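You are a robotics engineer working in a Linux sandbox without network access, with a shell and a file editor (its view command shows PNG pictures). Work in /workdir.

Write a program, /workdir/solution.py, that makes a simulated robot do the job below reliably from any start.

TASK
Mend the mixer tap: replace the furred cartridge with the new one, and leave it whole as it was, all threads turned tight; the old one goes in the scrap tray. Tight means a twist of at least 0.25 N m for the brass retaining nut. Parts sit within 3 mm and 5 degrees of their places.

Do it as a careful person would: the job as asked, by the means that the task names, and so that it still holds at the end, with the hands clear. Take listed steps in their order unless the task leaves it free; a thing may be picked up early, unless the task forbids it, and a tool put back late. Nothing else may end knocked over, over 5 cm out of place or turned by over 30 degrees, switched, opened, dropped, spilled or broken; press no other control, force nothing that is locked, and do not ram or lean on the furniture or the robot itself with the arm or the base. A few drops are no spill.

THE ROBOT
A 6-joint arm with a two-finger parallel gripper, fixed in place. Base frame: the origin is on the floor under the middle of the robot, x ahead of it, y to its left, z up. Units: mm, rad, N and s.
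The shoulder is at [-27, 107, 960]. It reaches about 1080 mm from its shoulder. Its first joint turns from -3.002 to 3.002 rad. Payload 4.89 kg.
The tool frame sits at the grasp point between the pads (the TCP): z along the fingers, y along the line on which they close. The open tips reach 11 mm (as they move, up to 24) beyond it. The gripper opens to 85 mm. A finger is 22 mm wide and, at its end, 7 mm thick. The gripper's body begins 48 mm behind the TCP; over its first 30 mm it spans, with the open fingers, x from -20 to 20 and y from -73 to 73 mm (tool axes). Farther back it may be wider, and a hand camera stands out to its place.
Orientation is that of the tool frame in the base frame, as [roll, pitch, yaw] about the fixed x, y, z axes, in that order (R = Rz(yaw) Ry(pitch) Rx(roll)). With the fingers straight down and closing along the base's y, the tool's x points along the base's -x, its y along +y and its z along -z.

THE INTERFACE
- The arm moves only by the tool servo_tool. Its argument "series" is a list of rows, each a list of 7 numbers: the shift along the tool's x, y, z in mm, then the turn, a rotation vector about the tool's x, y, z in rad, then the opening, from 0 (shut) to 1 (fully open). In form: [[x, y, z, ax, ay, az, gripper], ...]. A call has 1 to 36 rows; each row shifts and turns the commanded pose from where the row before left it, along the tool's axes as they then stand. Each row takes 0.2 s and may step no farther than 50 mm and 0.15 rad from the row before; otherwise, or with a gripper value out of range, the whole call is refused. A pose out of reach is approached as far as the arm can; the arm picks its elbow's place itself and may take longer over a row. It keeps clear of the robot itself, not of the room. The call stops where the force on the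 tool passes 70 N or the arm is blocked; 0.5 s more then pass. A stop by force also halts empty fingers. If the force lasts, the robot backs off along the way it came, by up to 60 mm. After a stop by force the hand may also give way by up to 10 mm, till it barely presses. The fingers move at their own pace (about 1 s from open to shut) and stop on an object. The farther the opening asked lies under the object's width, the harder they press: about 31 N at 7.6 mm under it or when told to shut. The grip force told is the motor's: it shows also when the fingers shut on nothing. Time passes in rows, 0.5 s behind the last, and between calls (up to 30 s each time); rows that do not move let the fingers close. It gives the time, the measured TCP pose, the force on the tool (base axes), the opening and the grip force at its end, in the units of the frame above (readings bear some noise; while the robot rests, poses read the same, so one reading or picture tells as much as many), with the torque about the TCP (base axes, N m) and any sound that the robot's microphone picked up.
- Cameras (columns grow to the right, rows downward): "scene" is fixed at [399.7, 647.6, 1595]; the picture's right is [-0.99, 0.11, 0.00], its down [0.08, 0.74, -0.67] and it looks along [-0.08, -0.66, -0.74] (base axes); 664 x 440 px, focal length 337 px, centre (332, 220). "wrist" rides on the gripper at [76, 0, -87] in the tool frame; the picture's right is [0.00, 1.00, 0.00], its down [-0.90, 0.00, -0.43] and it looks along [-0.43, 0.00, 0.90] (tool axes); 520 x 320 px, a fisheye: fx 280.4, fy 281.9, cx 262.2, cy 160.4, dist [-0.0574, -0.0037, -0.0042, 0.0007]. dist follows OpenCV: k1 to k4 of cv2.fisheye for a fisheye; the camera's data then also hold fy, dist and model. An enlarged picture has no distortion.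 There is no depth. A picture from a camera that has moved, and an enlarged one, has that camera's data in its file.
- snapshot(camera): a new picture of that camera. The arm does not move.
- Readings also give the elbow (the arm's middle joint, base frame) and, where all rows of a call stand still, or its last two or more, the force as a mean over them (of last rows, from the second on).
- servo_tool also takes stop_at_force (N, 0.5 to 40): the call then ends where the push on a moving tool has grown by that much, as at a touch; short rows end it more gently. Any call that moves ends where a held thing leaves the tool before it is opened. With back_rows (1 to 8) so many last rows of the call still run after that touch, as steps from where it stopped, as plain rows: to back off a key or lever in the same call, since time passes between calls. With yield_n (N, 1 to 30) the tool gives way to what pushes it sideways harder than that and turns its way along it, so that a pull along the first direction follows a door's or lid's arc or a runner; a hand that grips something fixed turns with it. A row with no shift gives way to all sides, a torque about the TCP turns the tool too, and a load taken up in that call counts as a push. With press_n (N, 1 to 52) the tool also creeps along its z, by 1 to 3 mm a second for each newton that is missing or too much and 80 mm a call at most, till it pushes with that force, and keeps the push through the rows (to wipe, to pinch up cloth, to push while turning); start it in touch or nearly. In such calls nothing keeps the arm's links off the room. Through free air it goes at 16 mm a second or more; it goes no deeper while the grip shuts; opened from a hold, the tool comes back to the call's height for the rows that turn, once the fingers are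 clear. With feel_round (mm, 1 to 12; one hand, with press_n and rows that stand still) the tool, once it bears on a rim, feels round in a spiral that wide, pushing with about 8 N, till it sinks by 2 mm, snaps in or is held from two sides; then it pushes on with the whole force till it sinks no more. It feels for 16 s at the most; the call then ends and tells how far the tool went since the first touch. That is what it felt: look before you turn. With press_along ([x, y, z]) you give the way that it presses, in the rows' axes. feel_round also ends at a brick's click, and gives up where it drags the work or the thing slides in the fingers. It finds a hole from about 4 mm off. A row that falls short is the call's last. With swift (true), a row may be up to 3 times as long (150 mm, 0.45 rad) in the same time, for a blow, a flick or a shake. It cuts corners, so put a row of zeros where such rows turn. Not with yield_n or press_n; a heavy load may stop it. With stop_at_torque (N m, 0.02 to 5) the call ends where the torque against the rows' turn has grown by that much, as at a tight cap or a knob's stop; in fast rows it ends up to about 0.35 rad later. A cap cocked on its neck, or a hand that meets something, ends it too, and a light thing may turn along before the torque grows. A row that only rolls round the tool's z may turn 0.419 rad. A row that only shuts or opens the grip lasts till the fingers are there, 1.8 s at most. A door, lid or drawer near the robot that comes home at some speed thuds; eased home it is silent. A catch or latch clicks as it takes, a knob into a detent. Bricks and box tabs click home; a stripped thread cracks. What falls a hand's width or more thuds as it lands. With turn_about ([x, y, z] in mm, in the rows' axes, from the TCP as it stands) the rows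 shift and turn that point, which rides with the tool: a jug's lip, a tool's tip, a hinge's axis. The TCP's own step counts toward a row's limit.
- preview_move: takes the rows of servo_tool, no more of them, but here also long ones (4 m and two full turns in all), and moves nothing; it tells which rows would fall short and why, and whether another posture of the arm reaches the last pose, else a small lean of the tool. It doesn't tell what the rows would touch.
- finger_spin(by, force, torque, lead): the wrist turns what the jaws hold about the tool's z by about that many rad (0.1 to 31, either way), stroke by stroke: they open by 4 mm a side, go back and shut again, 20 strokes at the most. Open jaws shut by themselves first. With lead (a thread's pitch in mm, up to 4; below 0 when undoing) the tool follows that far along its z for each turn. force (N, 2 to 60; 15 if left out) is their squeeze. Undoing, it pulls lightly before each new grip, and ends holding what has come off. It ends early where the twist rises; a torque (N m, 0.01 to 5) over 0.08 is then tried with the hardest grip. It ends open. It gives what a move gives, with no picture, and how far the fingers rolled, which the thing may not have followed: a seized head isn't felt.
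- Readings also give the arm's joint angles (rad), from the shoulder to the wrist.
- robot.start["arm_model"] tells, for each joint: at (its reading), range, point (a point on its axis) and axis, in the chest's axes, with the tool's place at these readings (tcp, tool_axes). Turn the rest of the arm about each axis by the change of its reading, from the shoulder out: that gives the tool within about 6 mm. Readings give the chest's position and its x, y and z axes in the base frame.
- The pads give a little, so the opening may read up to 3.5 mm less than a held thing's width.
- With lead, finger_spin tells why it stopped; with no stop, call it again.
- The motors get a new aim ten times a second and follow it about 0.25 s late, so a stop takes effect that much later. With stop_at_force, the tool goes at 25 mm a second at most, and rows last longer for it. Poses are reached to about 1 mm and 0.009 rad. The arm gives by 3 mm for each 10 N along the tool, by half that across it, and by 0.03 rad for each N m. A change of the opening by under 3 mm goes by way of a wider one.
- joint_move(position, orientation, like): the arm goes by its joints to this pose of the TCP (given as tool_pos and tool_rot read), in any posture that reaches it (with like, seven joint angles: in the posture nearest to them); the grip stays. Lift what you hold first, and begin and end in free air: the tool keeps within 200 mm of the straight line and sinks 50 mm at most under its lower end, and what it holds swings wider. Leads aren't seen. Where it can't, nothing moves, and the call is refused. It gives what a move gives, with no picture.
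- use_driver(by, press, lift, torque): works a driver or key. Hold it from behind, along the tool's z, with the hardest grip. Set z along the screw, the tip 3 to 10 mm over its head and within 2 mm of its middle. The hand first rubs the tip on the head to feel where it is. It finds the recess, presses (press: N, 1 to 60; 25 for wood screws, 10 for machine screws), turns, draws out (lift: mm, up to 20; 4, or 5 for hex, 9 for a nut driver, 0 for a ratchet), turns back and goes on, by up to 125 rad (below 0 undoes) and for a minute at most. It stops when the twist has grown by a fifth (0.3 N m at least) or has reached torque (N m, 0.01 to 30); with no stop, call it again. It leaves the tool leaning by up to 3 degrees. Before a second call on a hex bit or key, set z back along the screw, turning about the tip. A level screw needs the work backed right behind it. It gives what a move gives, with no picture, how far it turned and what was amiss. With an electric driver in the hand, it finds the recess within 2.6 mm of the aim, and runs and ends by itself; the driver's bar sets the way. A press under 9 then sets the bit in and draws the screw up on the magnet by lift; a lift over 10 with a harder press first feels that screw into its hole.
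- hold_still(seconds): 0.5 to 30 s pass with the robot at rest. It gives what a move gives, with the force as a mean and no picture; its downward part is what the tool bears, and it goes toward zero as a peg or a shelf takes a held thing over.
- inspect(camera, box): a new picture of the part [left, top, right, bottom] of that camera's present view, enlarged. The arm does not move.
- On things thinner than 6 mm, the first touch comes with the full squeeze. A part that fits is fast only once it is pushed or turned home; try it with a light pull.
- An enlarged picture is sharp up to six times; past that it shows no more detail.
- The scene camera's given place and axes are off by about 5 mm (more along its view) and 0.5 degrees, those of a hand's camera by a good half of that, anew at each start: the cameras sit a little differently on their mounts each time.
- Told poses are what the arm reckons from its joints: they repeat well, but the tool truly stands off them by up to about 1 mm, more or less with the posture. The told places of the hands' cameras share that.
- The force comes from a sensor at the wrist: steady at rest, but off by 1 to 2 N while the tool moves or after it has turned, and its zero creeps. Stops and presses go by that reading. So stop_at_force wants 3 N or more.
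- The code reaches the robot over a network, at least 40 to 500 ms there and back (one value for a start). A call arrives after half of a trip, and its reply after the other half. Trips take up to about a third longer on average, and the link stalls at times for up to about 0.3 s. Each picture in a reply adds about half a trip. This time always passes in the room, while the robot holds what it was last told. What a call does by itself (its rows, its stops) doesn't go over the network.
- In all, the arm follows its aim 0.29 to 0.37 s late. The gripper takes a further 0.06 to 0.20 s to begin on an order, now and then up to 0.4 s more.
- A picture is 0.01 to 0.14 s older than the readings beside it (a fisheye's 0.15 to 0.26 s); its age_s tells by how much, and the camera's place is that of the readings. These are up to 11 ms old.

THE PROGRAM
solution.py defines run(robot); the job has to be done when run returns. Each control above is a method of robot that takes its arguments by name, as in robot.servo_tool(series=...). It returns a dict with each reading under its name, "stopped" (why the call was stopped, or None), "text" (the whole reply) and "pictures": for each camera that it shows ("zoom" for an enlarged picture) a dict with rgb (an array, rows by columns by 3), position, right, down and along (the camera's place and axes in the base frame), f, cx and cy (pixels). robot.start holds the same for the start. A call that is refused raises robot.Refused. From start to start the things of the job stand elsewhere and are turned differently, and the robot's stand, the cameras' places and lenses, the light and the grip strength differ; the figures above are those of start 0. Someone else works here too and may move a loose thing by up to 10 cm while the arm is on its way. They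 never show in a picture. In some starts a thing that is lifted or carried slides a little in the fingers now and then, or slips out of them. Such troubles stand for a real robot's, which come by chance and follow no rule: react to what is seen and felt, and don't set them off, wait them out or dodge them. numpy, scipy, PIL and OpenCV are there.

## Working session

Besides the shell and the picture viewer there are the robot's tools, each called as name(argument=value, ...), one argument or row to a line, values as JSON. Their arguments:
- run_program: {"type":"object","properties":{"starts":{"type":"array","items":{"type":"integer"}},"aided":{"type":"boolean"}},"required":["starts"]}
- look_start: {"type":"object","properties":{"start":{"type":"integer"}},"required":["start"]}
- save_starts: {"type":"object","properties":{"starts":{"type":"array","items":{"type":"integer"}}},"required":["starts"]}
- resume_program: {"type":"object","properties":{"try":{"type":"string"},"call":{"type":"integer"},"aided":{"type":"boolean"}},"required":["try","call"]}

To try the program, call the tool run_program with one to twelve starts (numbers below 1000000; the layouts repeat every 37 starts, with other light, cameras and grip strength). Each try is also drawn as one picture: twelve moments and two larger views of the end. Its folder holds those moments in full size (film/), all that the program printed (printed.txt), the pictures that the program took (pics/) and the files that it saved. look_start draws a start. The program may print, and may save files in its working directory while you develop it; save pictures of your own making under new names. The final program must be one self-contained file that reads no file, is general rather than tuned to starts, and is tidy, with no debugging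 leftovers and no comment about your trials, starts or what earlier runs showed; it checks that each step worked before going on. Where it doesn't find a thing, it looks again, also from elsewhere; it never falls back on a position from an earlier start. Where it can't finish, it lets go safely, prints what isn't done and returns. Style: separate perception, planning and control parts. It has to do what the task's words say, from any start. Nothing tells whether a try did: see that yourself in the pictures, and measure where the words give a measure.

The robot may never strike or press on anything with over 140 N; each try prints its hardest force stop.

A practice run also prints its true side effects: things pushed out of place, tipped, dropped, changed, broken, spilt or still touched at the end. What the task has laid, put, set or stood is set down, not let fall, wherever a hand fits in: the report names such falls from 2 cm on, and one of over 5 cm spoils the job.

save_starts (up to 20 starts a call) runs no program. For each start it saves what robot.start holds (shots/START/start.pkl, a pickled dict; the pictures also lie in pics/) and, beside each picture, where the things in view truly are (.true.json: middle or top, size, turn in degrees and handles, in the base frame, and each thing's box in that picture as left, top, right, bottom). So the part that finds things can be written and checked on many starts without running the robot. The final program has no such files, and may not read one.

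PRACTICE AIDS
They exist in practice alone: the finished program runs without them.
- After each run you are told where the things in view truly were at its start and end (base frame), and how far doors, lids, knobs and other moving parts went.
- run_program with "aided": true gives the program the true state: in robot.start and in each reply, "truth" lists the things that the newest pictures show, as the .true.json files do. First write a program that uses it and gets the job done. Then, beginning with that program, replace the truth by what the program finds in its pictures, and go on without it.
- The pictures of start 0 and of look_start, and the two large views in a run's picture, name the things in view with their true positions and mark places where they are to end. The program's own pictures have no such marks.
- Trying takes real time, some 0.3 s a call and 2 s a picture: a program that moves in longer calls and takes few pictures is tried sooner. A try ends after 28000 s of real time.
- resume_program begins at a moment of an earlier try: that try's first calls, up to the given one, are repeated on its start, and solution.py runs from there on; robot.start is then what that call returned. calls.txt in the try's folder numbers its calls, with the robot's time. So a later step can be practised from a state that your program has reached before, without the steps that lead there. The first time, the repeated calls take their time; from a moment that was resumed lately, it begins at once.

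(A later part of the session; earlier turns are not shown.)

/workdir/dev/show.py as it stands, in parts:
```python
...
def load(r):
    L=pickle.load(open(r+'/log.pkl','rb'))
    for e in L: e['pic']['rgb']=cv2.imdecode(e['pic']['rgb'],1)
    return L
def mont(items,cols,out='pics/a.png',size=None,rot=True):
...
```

View /workdir/pics/a.png

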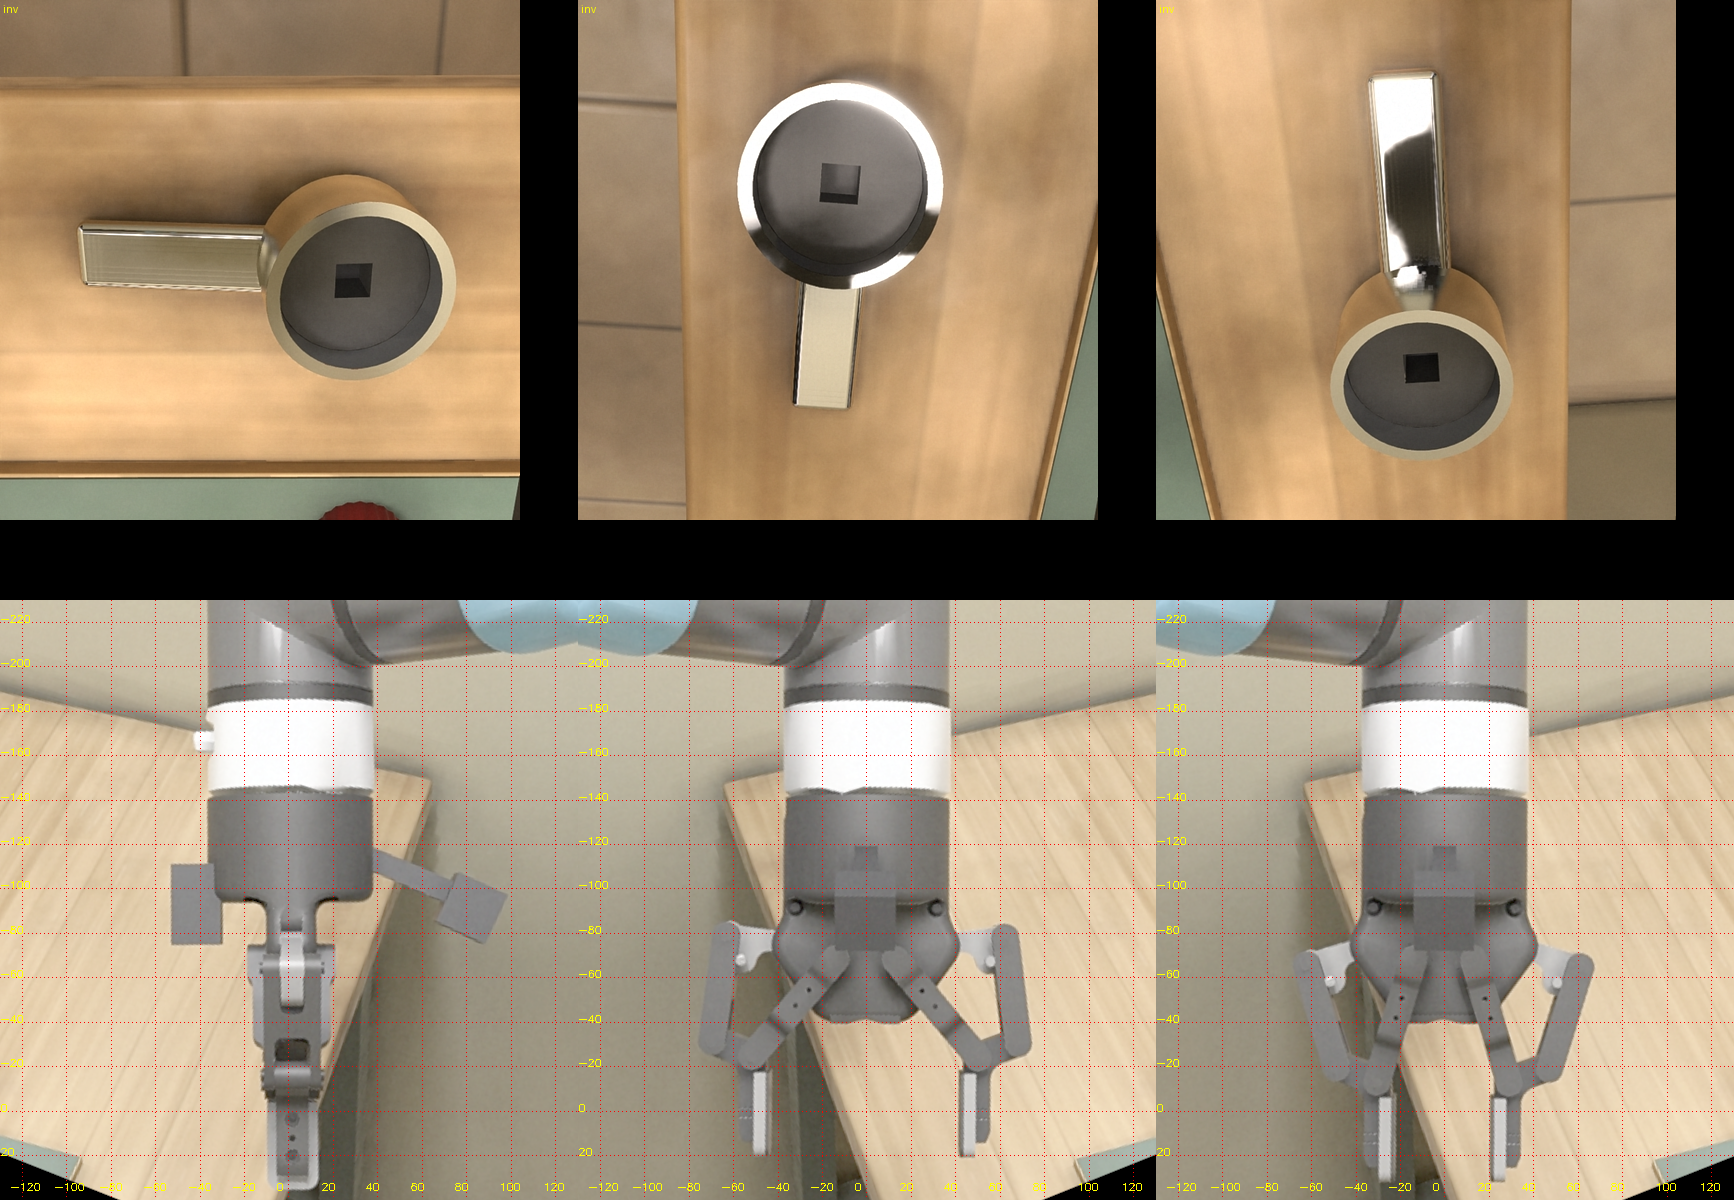

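```bash
cd /workdir && ls -la . dev runs | head -100 && cat dev/lib0.py
```

```text
.:
total 40
drwxr-xr-x  7 agent agent 4096 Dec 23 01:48 .
drwxr-xr-x 22 root  root  4096 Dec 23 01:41 ..
drwxr-xr-x  2 agent agent 4096 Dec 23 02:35 dev
drwxr-xr-x  2 agent agent 4096 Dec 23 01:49 pics
drwxr-xr-x 23 agent agent 4096 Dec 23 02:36 runs
drwxr-xr-x 39 agent agent 4096 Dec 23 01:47 shots
-rw-r--r--  1 agent agent 6400 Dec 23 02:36 solution.py
drwxr-xr-x  3 agent agent 4096 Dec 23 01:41 start0
-rw-r--r--  1 agent agent  915 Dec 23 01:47 survey.py

dev:
total 68
drwxr-xr-x 2 agent agent 4096 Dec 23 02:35 .
drwxr-xr-x 7 agent agent 4096 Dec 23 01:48 ..
-rw-r--r-- 1 agent agent 1757 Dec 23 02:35 cal.pkl
-rw-r--r-- 1 agent agent 2492 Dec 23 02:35 cal1.py
-rw-r--r-- 1 agent agent 1051 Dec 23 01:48 e1.py
-rw-r--r-- 1 agent agent  685 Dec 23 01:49 e2.py
-rw-r--r-- 1 agent agent 1024 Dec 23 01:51 e3.py
-rw-r--r-- 1 agent agent  902 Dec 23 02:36 e4.py
-rw-r--r-- 1 agent agent 4618 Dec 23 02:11 e5.py
-rw-r--r-- 1 agent agent 5847 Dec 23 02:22 e6.py
-rw-r--r-- 1 agent agent 5498 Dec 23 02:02 lib0.py
-rw-r--r-- 1 agent agent  669 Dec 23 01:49 mont.py
-rwxr-xr-x 1 agent agent  311 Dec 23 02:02 pr.sh
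-rw-r--r-- 1 agent agent  744 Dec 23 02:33 show.py

runs:
total 92
drwxr-xr-x 23 agent agent 4096 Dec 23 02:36 .
drwxr-xr-x  7 agent agent 4096 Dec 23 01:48 ..
drwxr-xr-x  3 agent agent 4096 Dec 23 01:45 002_start1
drwxr-xr-x  4 agent agent 4096 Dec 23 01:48 004_start2
drwxr-xr-x  4 agent agent 4096 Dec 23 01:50 005_start0
drwxr-xr-x  4 agent agent 4096 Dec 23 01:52 006_start0
drwxr-xr-x  4 agent agent 4096 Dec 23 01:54 007_start0
drwxr-xr-x  4 agent agent 4096 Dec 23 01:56 008_start0
drwxr-xr-x  4 agent agent 4096 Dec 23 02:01 009_start0
drwxr-xr-x  4 agent agent 4096 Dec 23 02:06 010_start0
drwxr-xr-x  4 agent agent 4096 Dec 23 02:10 011_start0
drwxr-xr-x  4 agent agent 4096 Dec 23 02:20 012_start0
drwxr-xr-x  4 agent agent 4096 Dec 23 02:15 012_start1
drwxr-xr-x  4 agent agent 4096 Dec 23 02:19 012_start7
drwxr-xr-x  4 agent agent 4096 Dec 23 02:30 013_start11
drwxr-xr-x  4 agent agent 4096 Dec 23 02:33 013_start19
drwxr-xr-x  4 agent agent 4096 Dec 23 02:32 013_start21
drwxr-xr-x  4 agent agent 4096 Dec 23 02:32 013_start24
drwxr-xr-x  4 agent agent 4096 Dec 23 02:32 013_start28
drwxr-xr-x  4 agent agent 4096 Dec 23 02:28 013_start3
drwxr-xr-x  4 agent agent 4096 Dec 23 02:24 013_start6
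drwxr-xr-x  4 agent agent 4096 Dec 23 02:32 013_start8
drwxr-xr-x  4 agent agent 4096 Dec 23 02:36 014_start0
import numpy as np, cv2, pickle
from scipy.spatial.transform import Rotation as Rot
def down(yaw):
    """tool z down, tool x toward heading yaw"""
    c,s=np.cos(yaw),np.sin(yaw)
    x=np.array([c,s,0.]);z=np.array([0,0,-1.])
    return np.column_stack([x,np.cross(z,x),z])
def Ry(a): return Rot.from_rotvec([0,a,0]).as_matrix()
def Rz(a): return Rot.from_rotvec([0,0,a]).as_matrix()
def Rx(a): return Rot.from_rotvec([a,0,0]).as_matrix()
CAM=np.array([76.,0,-87])
class Arm:
    def __init__(s,robot):
        s.r=robot; s.g=1.0; s.n=0; s.take(robot.start,'start'); s.g=min(1,s.w/85)
    def take(s,d,tag=''):
        s.d=d
        if 'tool_pos' in d:
            s.p=np.array(d['tool_pos']); s.R=Rot.from_euler('xyz',d['tool_rot']).as_matrix(); s.w=d['width']
            print(f"[{s.n}] {tag} t={d['clock']} p={d['tool_pos']} r={d['tool_rot']} F={d['ft_force']} T={d['torque']} w={d['width']} g={d['finger_force']} j6={d['joint angles'][-1]} stop={d['stopped']}")
            ex=[l for l in d['text'].split('\n') if l.split(':')[0] not in ('clock','tool_pos','tool_rot','ft_force','torque','width','finger_force','joint angles','elbow','chest position','chest axes')]
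            if ex: print('      ',' | '.join(ex))
        s.n+=1
        return d
    def rows(s,p,R,g,step=40,astep=0.14,p0=None,R0=None):
        p0=s.p if p0 is None else p0; R0=s.R if R0 is None else R0
        rv=Rot.from_matrix(R0.T@R).as_rotvec(); dp=np.array(p)-p0
        n=max(1,int(np.ceil(max(np.linalg.norm(dp)/step,np.linalg.norm(rv)/astep))))
        out=[];Rc=R0
        for i in range(n):
            out.append([*(Rc.T@dp/n),*(rv/n),g]); Rc=Rc@Rot.from_rotvec(rv/n).as_matrix()
        return [[float(v) for v in r] for r in out]
    def move(s,p=None,R=None,g=None,step=40,astep=0.14,still=0,tag='move',**kw):
        if g is not None: s.g=g
        p=s.p if p is None else np.array(p,float); R=s.R if R is None else R
        rows=s.rows(p,R,s.g,step,astep)+[[0,0,0,0,0,0,s.g]]*still
        while rows:
            d=s.take(s.r.servo_tool(series=rows[:36],**kw),tag); rows=rows[36:]
            if d['stopped']: break
        return d
    def grip(s,w,n=1):
        s.g=float(np.clip(w/85,0,1))
        return s.take(s.r.servo_tool(series=[[0,0,0,0,0,0,s.g]]*n),'grip')
    def snap(s,cam='wrist'):
        d=s.r.snapshot(camera=cam); s.n+=1
        if 'truth' in d:
            for t in d['truth']: print('     truth',t)
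        return d
    def zoom(s,box,cam='wrist'):
        s.n+=1
        return s.r.inspect(camera=cam,box=[int(b) for b in box])
    def look(s,target,dist,az,el):
        """camera at azimuth az, elevation el from target"""
        R=down(az)@Ry(-(np.pi/2-el-0.4445))
        al=R@np.array([-0.43,0,0.903])
        c=np.array(target)-al*dist
        return c-R@CAM,R
def project(pic,P):
    P=np.atleast_2d(P)-pic['position']
    x,y,z=P@pic['right'],P@pic['down'],P@pic['along']
    if 'dist' in pic and pic.get('model')=='fisheye':
        r=np.hypot(x,y)+1e-9; th=np.arctan2(r,z); k=pic['dist']
        td=th*(1+k[0]*th**2+k[1]*th**4+k[2]*th**6+k[3]*th**8)
        return np.c_[pic['cx']+pic['f']*td*x/r,pic['cy']+pic['fy']*td*y/r]
    return np.c_[pic['cx']+pic['f']*x/z,pic['cy']+pic.get('fy',pic['f'])*y/z]
def truth(d):
    return {t['name']:t for t in d['truth']}
LAST={}
SKIP=('scrap tray','mixer tap leaflet','tap repair work board','mixer tap body')
def _snap(s,cam='wrist'):
    d=s.r.snapshot(camera=cam); s.n+=1
    if 'truth' in d:
        for t in d['truth']:
            if t['name'] not in SKIP and LAST.get(t['name'])!=(t['centre'],t['yaw'],t['tilt']): LAST[t['name']]=(t['centre'],t['yaw'],t['tilt']); print('     TRUE',t['name'],*LAST[t['name']],t['foot_top_z'])
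    return d
Arm.snap=_snap
def _zat(s,P,half_mm=40,snap=True):
    if snap: pic=s.snap()['pictures']['wrist']; s.pic0=pic
    else:
        pic=dict(s.pic0); pic['position']=s.p+s.R@CAM; pic['right']=s.R@[0,1,0]; pic['down']=s.R@[-.903,0,-.43]; pic['along']=s.R@[-.43,0,.903]
    u=project(pic,P)[0]; h=max(20,half_mm*280/np.linalg.norm(np.array(P)-pic['position']))
    b=[np.clip(u[0]-h,0,500),np.clip(u[1]-h,0,300),np.clip(u[0]+h,20,520),np.clip(u[1]+h,20,320)]
    return s.zoom(b)
Arm.zat=_zat
def _go(s,p=None,R=None,g=None,step=40,astep=0.14,still=0,tag='go',sync=False,**kw):
    if g is not None: s.g=g
    if not hasattr(s,'cp') or sync: s.cp,s.cR=s.p.copy(),s.R.copy()
    p=s.cp if p is None else np.array(p,float); R=s.cR if R is None else R
    rows=s.rows(p,R,s.g,step,astep,s.cp,s.cR)+[[0,0,0,0,0,0,s.g]]*still
    s.cp,s.cR=p,R
    while rows:
        d=s.take(s.r.servo_tool(series=rows[:36],**kw),tag+str(np.round(p,1))); rows=rows[36:]
        if d['stopped'] or 'out of reach' in d['text']:
            s.cp,s.cR=s.p.copy(),s.R.copy(); break
    return d
Arm.go=_go
def _sync(s): s.cp,s.cR=s.p.copy(),s.R.copy()
Arm.sync=_sync
Z=lambda z:np.array([0,0,float(z)])
def park(a,tap,R,P,z,w):
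    P=np.array([*P,0.])
    a.go(P+Z(940),R,step=20)
    a.go(P+Z(z+12),R,step=20)
    a.go(P+Z(z-6),R,step=2,stop_at_force=4)
    a.grip(w)
    a.go(P+Z(z+60),R)
    a.zat(P+Z(760),45)
    a.go(P+Z(940),R)
    a.go(tap+Z(970),R)
def _roll(a,by,dz=0,st=0.35,**kw):
    n=int(np.ceil(abs(by)/st))
    d=a.take(a.r.servo_tool(series=[[0,0,dz/n,0,0,by/n,a.g]]*n+[[0,0,0,0,0,0,a.g]]*2,**kw),f'roll {by:.2f}'); a.sync(); return d
def _shift(a,x,y,z):
    d=a.take(a.r.servo_tool(series=[[x,y,z,0,0,0,a.g]]+[[0,0,0,0,0,0,a.g]]*2),f'shift'); a.sync(); return d
Arm.roll=_roll; Arm.shift=_shift
```

```bash
cd /workdir && cat dev/e6.py && cat dev/cal1.py dev/show.py dev/mont.py dev/pr.sh && cat survey.py
```

```text
class Lost(Exception): pass
def run(robot):
    a=Arm(robot); T=truth(robot.start)
    tap=np.array(T['chrome dome cover']['centre'])*[1,1,0]; h=np.radians(T['tap lever']['yaw']-90); R=down(h)
    U=np.array([np.cos(h),np.sin(h),0]); V=np.array([np.sin(h),-np.cos(h),0])
    NM=dict(lever='tap lever',ring='heat limiter ring',dome='chrome dome cover',nut='brass retaining nut',old='furred cartridge',new='new cartridge')
    GZ=dict(lever=925,ring=926,dome=899,nut=901,old=901,new=901); W=dict(lever=49,ring=32,dome=54,nut=42,old=35,new=35)
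    FOOT=dict(lever=902,ring=901,dome=875,nut=877,old=847,new=847)
    MID=dict(lever=930,ring=906,dome=888,nut=885,old=887,new=887)
    SP=dict(lever=(190,130,740),ring=(90,110,749),dome=(20,120,749),nut=(90,200,749))
    LOG=[]; a.pic0=robot.start['pictures']['wrist']
    def rec(tag,d):
        pic=dict(list(d['pictures'].values())[0]); pic['rgb']=cv2.imencode('.png',pic['rgb'])[1]
        LOG.append(dict(tag=tag,pic=pic,truth=d['truth'],p=a.p,R=a.R,w=a.w)); a.d=dict(a.d,truth=d['truth'])
    def shot(tag,P,half=45):
        a.take(robot.servo_tool(series=[[0,0,0,0,0,0,a.g]]),'still'); rec(tag,a.zat(P,half,snap=False))
    def tr(n,snap=False):
        if snap or NM[n] not in truth(a.d): a.d=dict(a.d,truth=a.snap()['truth'])
        return truth(a.d).get(NM[n])
    def check(n,tag):
        t=tr(n)
        if t: print('HELD',n,tag,np.round(a.R.T@(np.array(t['centre'])-a.p),1),t['tilt'],t['yaw'],'t',a.d['clock'])
        if a.w<W[n]-5:
            a.take(robot.hold_still(seconds=2)); a.go(a.p*[.9,.9,0]+Z(1000),sync=True); t=tr(n,True)
            if not t: a.snap('scene')
            for v in (-170,0,170):
                a.go(tap+U*210+V*v+Z(1130),R,still=2,sync=True,g=1); rec('over2',a.snap())
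            print('LOST',n,tag,t,'tap',tap); raise Lost()
    def put(n,P,z):
        check(n,'lifted'); shot(n+' held',a.p-Z(GZ[n]-MID[n]),48)
        a.go(P+Z(960),R,step=20); check(n,'over')
        z+=GZ[n]-FOOT[n]
        a.go(P+Z(z+8),R,step=20,sync=True); check(n,'down')
        a.go(P+Z(z-6),R,step=2,stop_at_force=4,sync=True); a.grip(W[n]+16); a.go(P+Z(z+75),R); a.grip(85); shot(n+' parked',P+Z(z-GZ[n]+MID[n]),60); a.go(P+Z(950),R); a.go(tap+Z(965),R,sync=True); shot(n+' off',tap+Z(895))
    def take(n):
        a.go(tap+Z(GZ[n]+30),R,g=(W[n]+16)/85,sync=True,still=1); a.go(tap+Z(GZ[n]),R,step=8,sync=True); a.grip(W[n]-15)
    def fetch(n,Rg=R):
        t=tr(n,True); P=np.array(t['centre'])*[1,1,0]-(U*25.5 if n=='lever' else 0)
        a.go(P+Z(950),R,g=(W[n]+18)/85,sync=True); a.go(P+Z(870),Rg); shot(n+' fetch',P+Z(t['centre'][2]),60)
        t=tr(n,True); P2=np.array(t['centre'])*[1,1,0]-(U*25.5 if n=='lever' else 0)
        if np.linalg.norm(P-P2)>3: print('MOVED',n,P,P2,t); a.go(P2+Z(870),Rg)
        P=P2; z=t['foot_top_z'][0]+GZ[n]-FOOT[n]
        a.go(P+Z(z),Rg,sync=True,step=12); a.grip(W[n]-15); check(n,'gripped')
        a.go(P+Z(958),step=20); check(n,'up')
        a.go(tap+Z(965),R,step=20,sync=True); check(n,'above')
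    def press(n,f):
        a.go(tap+Z(GZ[n]+32),R,step=5,sync=True); a.go(tap+Z(GZ[n]+32),R,step=5,sync=True)
        shot(n+' held2',a.p-Z(GZ[n]-MID[n]),48); a.go(tap+Z(GZ[n]-3),R,step=2,stop_at_force=5); check(n,'touch')
        a.take(robot.servo_tool(series=[[0,0,0,0,0,0,a.g]]*20,press_n=f),'press'); a.sync(); check(n,'pressed'); print('FOOT',n,tr(n))
    def leave(n):
        a.grip(W[n]+16); a.go(tap+Z(970),R,sync=True); a.grip(85); shot(n+' seat',tap+Z(MID[n]+8)); print('SEAT',n,tr(n))
    try:
        for v in (-170,0,170):
            a.go(tap+U*210+V*v+Z(1130),R,still=2,sync=True); rec('over',a.snap())
        for u,v,z,r in ((120,80,1070,0),(120,-80,1070,0),(40,0,1030,0),(0,0,985,-1.9),(0,0,985,1.9),(0,0,985,0)):
            if r==1.9: a.go(tap+Z(z),R)
            a.go(tap+U*u+V*v+Z(z),R@Rz(r),sync=True); shot('cal',tap+U*20+Z(930),60)
        a.snap()
        for n in ('lever','ring','dome'):
            take(n); a.go(a.cp+Z(10),step=2); a.go(tap+Z(965),step=10)
            put(n,tap+U*SP[n][0]+V*SP[n][1],SP[n][2])
        a.go(tap+Z(931),R,g=58/85,sync=True,still=1); a.go(tap+Z(901),R,step=8,sync=True); a.go(tap+Z(901),R,sync=True)
        a.roll(2.094)
        for k in range(7):
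            a.grip(27); a.shift(0,0,-1)
            for q in range(2): a.roll(-2.094,-0.5,st=0.25,stop_at_torque=0.5)
            z0=a.p[2]
            if k>=4:
                a.shift(0,0,-3)
                if a.p[2]-z0>1.5: break
                a.shift(0,0,3)
            a.grip(58); a.roll(4.189,1)
        a.go(a.cp*[1,1,0]+Z(965),step=6); a.roll(2.094)
        put('nut',tap+U*90+V*200,749)
        take('old'); a.go(tap+Z(965),step=6); a.snap()
        tray=[t for t in a.snap()['truth'] if t['name']=='scrap tray'][0]; print('TRAY',tray)
        put('old',np.array(tray.get('top',tray.get('centre')))*[1,1,0],753)
        t=tr('new',True); y=np.radians(t['yaw']+90); y=h+(y-h+np.pi/2)%np.pi-np.pi/2
        fetch('new',down(y)); press('new',10); leave('new')
        fetch('nut'); a.roll(-2.094-0.244); a.go(tap+Z(935),step=5); shot('nut held2',a.p-Z(16),48); a.go(tap+Z(900),step=2,stop_at_force=5,sync=True); check('nut','touch'); a.shift(0,0,1.2)
        for k in range(10):
            d=a.roll(2.094,.5,st=0.15,stop_at_torque=0.3); check('nut','turn')
            if d['stopped']: break
            if k%2: a.grip(58); a.roll(-4.189,-1.2 if k==1 else 0); a.grip(27)
        a.grip(58); t0=a.d['torque'][2]; a.grip(27)
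        for k in range(12):
            d=a.roll(0.03)
            if d['torque'][2]-t0>0.45: break
        a.grip(60); a.go(a.p+Z(60),sync=True); leave('nut')
        for n,f in (('dome',14),('ring',6),('lever',20)):
            fetch(n); press(n,f); leave(n)
        a.snap(); print('DONE')
    except Lost: pass
    finally: pickle.dump(LOG,open('log.pkl','wb'))
    print(' '*2600)
import sys; sys.path.insert(0,'dev')
from show import *
from scipy.spatial.transform import Rotation as Rot
from scipy.optimize import least_squares
np.set_printoptions(precision=2,suppress=True,linewidth=170)
def dots(rgb):
    f=cv2.GaussianBlur(rgb.astype(np.float32),(0,0),1.0)+12
    l=np.log(f); out=[]
    for m in (l[...,0]-l[...,1], l[...,2]-l[...,0]):
        out.append(m)
    best=None
    for r in (6,7,8,9,10.5,12):
        R=[]
        for m in out:
            k=cv2.getStructuringElement(cv2.MORPH_ELLIPSE,(int(r*3)|1,)*2)
            th=cv2.morphologyEx(m,cv2.MORPH_TOPHAT,k); R.append(cv2.erode(cv2.blur(th,(3,3)),cv2.getStructuringElement(cv2.MORPH_ELLIPSE,(int(r)|1,)*2)))
        y,x=np.unravel_index(np.argmax(R[1][130:350,130:390]),(220,260)); b=np.array([x+130,y+130])
        w=R[0][b[1]-45:b[1]+45,b[0]-45:b[0]+45]; y,x=np.unravel_index(np.argmax(w),w.shape); a=b-45+[x,y]
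        sc=R[1][b[1],b[0]]+w.max()
        if best is None or sc>best[0]: best=(sc,a,b)
    res=[]
    for m,c in zip(out,best[1:]):
        w=m[c[1]-20:c[1]+21,c[0]-20:c[0]+21]; t=(np.median(w)+w[20,20])/2
        n,lab,st,ce=cv2.connectedComponentsWithStats((w>t).astype(np.uint8)); res.append(ce[lab[20,20]]+c-20)
    return np.array(res)
CAL={}
for s in (3,6,8,11,19,21,24,28):
    L=load(f'runs/013_start{s}')
    rel=np.array([np.r_[e['R'].T@(e['pic']['position']-e['p']),1000*Rot.from_matrix(e['R'].T@np.c_[e['pic']['right'],e['pic']['down'],e['pic']['along']]).as_rotvec()] for e in L])
    C=[e for e in L if e['tag']=='cal']; uv=[dots(e['pic']['rgb'])+0.5 for e in C]
    T={t['name']:t for t in L[1]['truth']}; tap=np.array(T['chrome dome cover']['centre'])*[1,1,0]; h=np.radians(T['tap lever']['yaw']-90)
    def f(x):
        r=[]
        for e,u in zip(C,uv):
            p=e['pic']; Rc=np.c_[p['right'],p['down'],p['along']]; c=p['position']+Rc@x[:3]; Rc=Rc@Rot.from_rotvec(x[3:6]/1000).as_matrix()
            q=(x[6:].reshape(2,3)-c)@Rc
            r+=list((((q[:,:2]/q[:,2:]*p['f']+[p['cx'],p['cy']])-u)*q[:,2:]/p['f']).ravel()/0.2)
        return np.r_[r,x[:3]/3,x[3:6]/6]
    o=least_squares(f,np.r_[np.zeros(6),tap+[0,0,935],tap+[0,0,935]])
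    P=(o.x[6:].reshape(2,3)-tap)@Rot.from_rotvec([0,0,h]).as_matrix()
    print(s,'rel',rel.mean(0),rel.std(0)); print('   cal',o.x[:6],'dots',P.ravel(),'rms mm',(np.sqrt((o.fun[:-6]**2).mean())*.2).round(2),'sd',np.sqrt(np.diag(np.linalg.inv(o.jac.T@o.jac)))[:9])
    CAL[s]=(o.x,tap,h)
pickle.dump(CAL,open('dev/cal.pkl','wb'))
import sys,pickle,cv2,numpy as np,glob
from PIL import Image, ImageDraw
def load(r):
    L=pickle.load(open(r+'/log.pkl','rb'))
    for e in L: e['pic']['rgb']=cv2.imdecode(e['pic']['rgb'],1)
    return L
def mont(items,cols,out='pics/a.png',size=None,rot=True):
    ims=[]
    for t,a in items:
        im=Image.fromarray(a[::-1,::-1] if rot else a)
        if size: im=im.resize((int(im.width*size),int(im.height*size)),Image.LANCZOS)
        ImageDraw.Draw(im).text((3,3),t,fill=(255,255,0) if im.mode=='RGB' else 255); ims.append(im)
    w=max(i.width for i in ims);h=max(i.height for i in ims)
    M=Image.new('RGB',(w*cols,h*((len(ims)+cols-1)//cols)))
    for i,im in enumerate(ims): M.paste(im,((i%cols)*w,(i//cols)*h))
    M.save(out)
import sys
from PIL import Image, ImageDraw
out=sys.argv[1]; cols=int(sys.argv[2]); fs=sys.argv[3:]
rot=0; sc=1
while fs[0].startswith('-'):
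    o=fs.pop(0)
    if o=='-r': rot=180
    elif o.startswith('-s'): sc=float(o[2:])
ims=[Image.open(f).convert('RGB').rotate(rot) for f in fs]
ims=[i.resize((int(i.width*sc),int(i.height*sc)),Image.LANCZOS) for i in ims]
w=max(i.width for i in ims);h=max(i.height for i in ims)
M=Image.new('RGB',(w*cols,h*((len(ims)+cols-1)//cols)))
for i,(im,f) in enumerate(zip(ims,fs)):
    ImageDraw.Draw(im).text((3,3),f.replace('runs/','').replace('/pics','')[-32:],fill=(255,255,0))
    M.paste(im,((i%cols)*w,(i//cols)*h))
M.save(out)
#!/bin/bash
grep -v "truth {" $1/printed.txt | sed -e "s/joints allow a turn about the tool's z of: \[[^]]*\]//" -e 's/stop=None//' -e 's/stop=stopped in row.*/STOP/' -e 's/mean force: \[[^]]*\]//' -e 's/the force on the tool changed by as much as was asked.*got/force/' | grep -v '^[ |]*$' | cut -c1-${2:-330}
import pickle,json,numpy as np
from PIL import Image
for s in range(37):
    d=pickle.load(open(f'shots/{s}/start.pkl','rb'))
    T={}
    seen={}
    for c in('scene','wrist'):
        th=json.load(open(f'shots/{s}/pics/000_{c}.true.json'))['things']
        seen[c]=len(th)
        for t in th: T[t['name']]=t
    print(s,d['tool_pos'],d['tool_rot'],'chest',d['chest position'][2],'cam',d['pictures']['scene']['position'],d['pictures']['scene']['f'],d['pictures']['scene']['rgb'].shape,seen)
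    for n,t in T.items(): print('    ',n,t.get('centre',t.get('top')),t['size'],t['yaw'])
for c in('scene','wrist'):
  for k in range(0,37,12):
    ims=[Image.fromarray(pickle.load(open(f'shots/{s}/start.pkl','rb'))['pictures'][c]['rgb']) for s in range(k,min(37,k+12))]
    w,h=ims[0].size
    M=Image.new('RGB',(w*3,h*4))
    for i,im in enumerate(ims): M.paste(im,((i%3)*w,(i//3)*h))
    M.save(f'pics/m_{c}_{k}.png')
```

```bash
cd /workdir && python -c "
import sys; sys.path.insert(0,'dev')
from show import *
L=load('runs/013_start19')
print([e['tag'] for e in L])
mont([(e['tag'],e['pic']['rgb']) for e in L[3:]],7,'pics/a.png',size=0.5)
mont([(f'{s} '+e['tag'],e['pic']['rgb']) for s in (3,6,8,19) for e in load(f'runs/013_start{s}') if e['tag'].startswith('over')],3,'pics/b.png')
print(L[0]['truth'])
print({k:v for k,v in L[0]['pic'].items() if k!='rgb'})
print({k:v for k,v in L[5]['pic'].items() if k!='rgb'})
"
```

```text
['over', 'over', 'over', 'cal', 'cal', 'cal', 'cal', 'cal', 'cal', 'lever held', 'lever parked', 'lever off', 'ring held', 'ring parked', 'ring off', 'dome held', 'dome parked', 'dome off', 'nut held', 'nut parked', 'nut off', 'old held', 'old parked', 'old off', 'new fetch', 'new held2', 'new seat', 'nut fetch', 'nut held2', 'nut seat', 'dome fetch', 'dome held2', 'dome seat', 'ring fetch', 'ring held2', 'ring seat', 'lever fetch', 'lever held2', 'lever seat']
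[{'name': 'new cartridge', 'centre': [625.0, -343.0, 780.0], 'size': [35.0, 35.0, 80.0], 'yaw': -14.0, 'tilt': 0, 'foot_top_z': [740.0, 820.0]}, {'name': 'chrome dome cover', 'centre': [852.0, -321.0, 888.0], 'size': [54.0, 54.0, 26.0], 'yaw': -135.0, 'tilt': 0, 'foot_top_z': [875.0, 901.0]}, {'name': 'tap lever', 'centre': [834.0, -303.0, 923.0], 'size': [49.0, 100.0, 41.0], 'yaw': -135.0, 'tilt': 0, 'foot_top_z': [902.0, 944.0]}, {'name': 'scrap tray', 'top': [725.0, -470.0, 753.0], 'size': [104.0, 84.0], 'yaw': -135.0}, {'name': 'mixer tap body', 'centre': [835.0, -305.0, 812.0], 'size': [120.0, 157.0, 126.0], 'yaw': -135.0, 'tilt': 0, 'foot_top_z': [749.0, 875.0]}, {'name': 'scrap tray', 'centre': [725.0, -470.0, 764.0], 'size': [110.0, 90.0, 30.0], 'yaw': -135.0, 'tilt': 0, 'foot_top_z': [749.0, 779.0]}]
{'position': array([ 529.1, -239.4, 1217.7]), 'right': array([ 0.7086,  0.7056, -0.0037]), 'down': array([ 0.6382, -0.6388,  0.4297]), 'along': array([ 0.3009, -0.3069, -0.9029]), 'f': 280.4, 'cx': 262.2, 'cy': 160.4, 'fy': 281.9, 'dist': array([-0.0574, -0.0037, -0.0042,  0.0007]), 'model': 'fisheye', 'age_s': 0.162}
{'position': array([ 769.1, -239.4, 1117.2]), 'right': array([0.7085, 0.7057, 0.0054]), 'down': array([ 0.6364, -0.6422,  0.4273]), 'along': array([ 0.305 , -0.2993, -0.9041]), 'f': 844.8, 'cx': 264.0, 'cy': 228.6, 'age_s': 0.169}
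```

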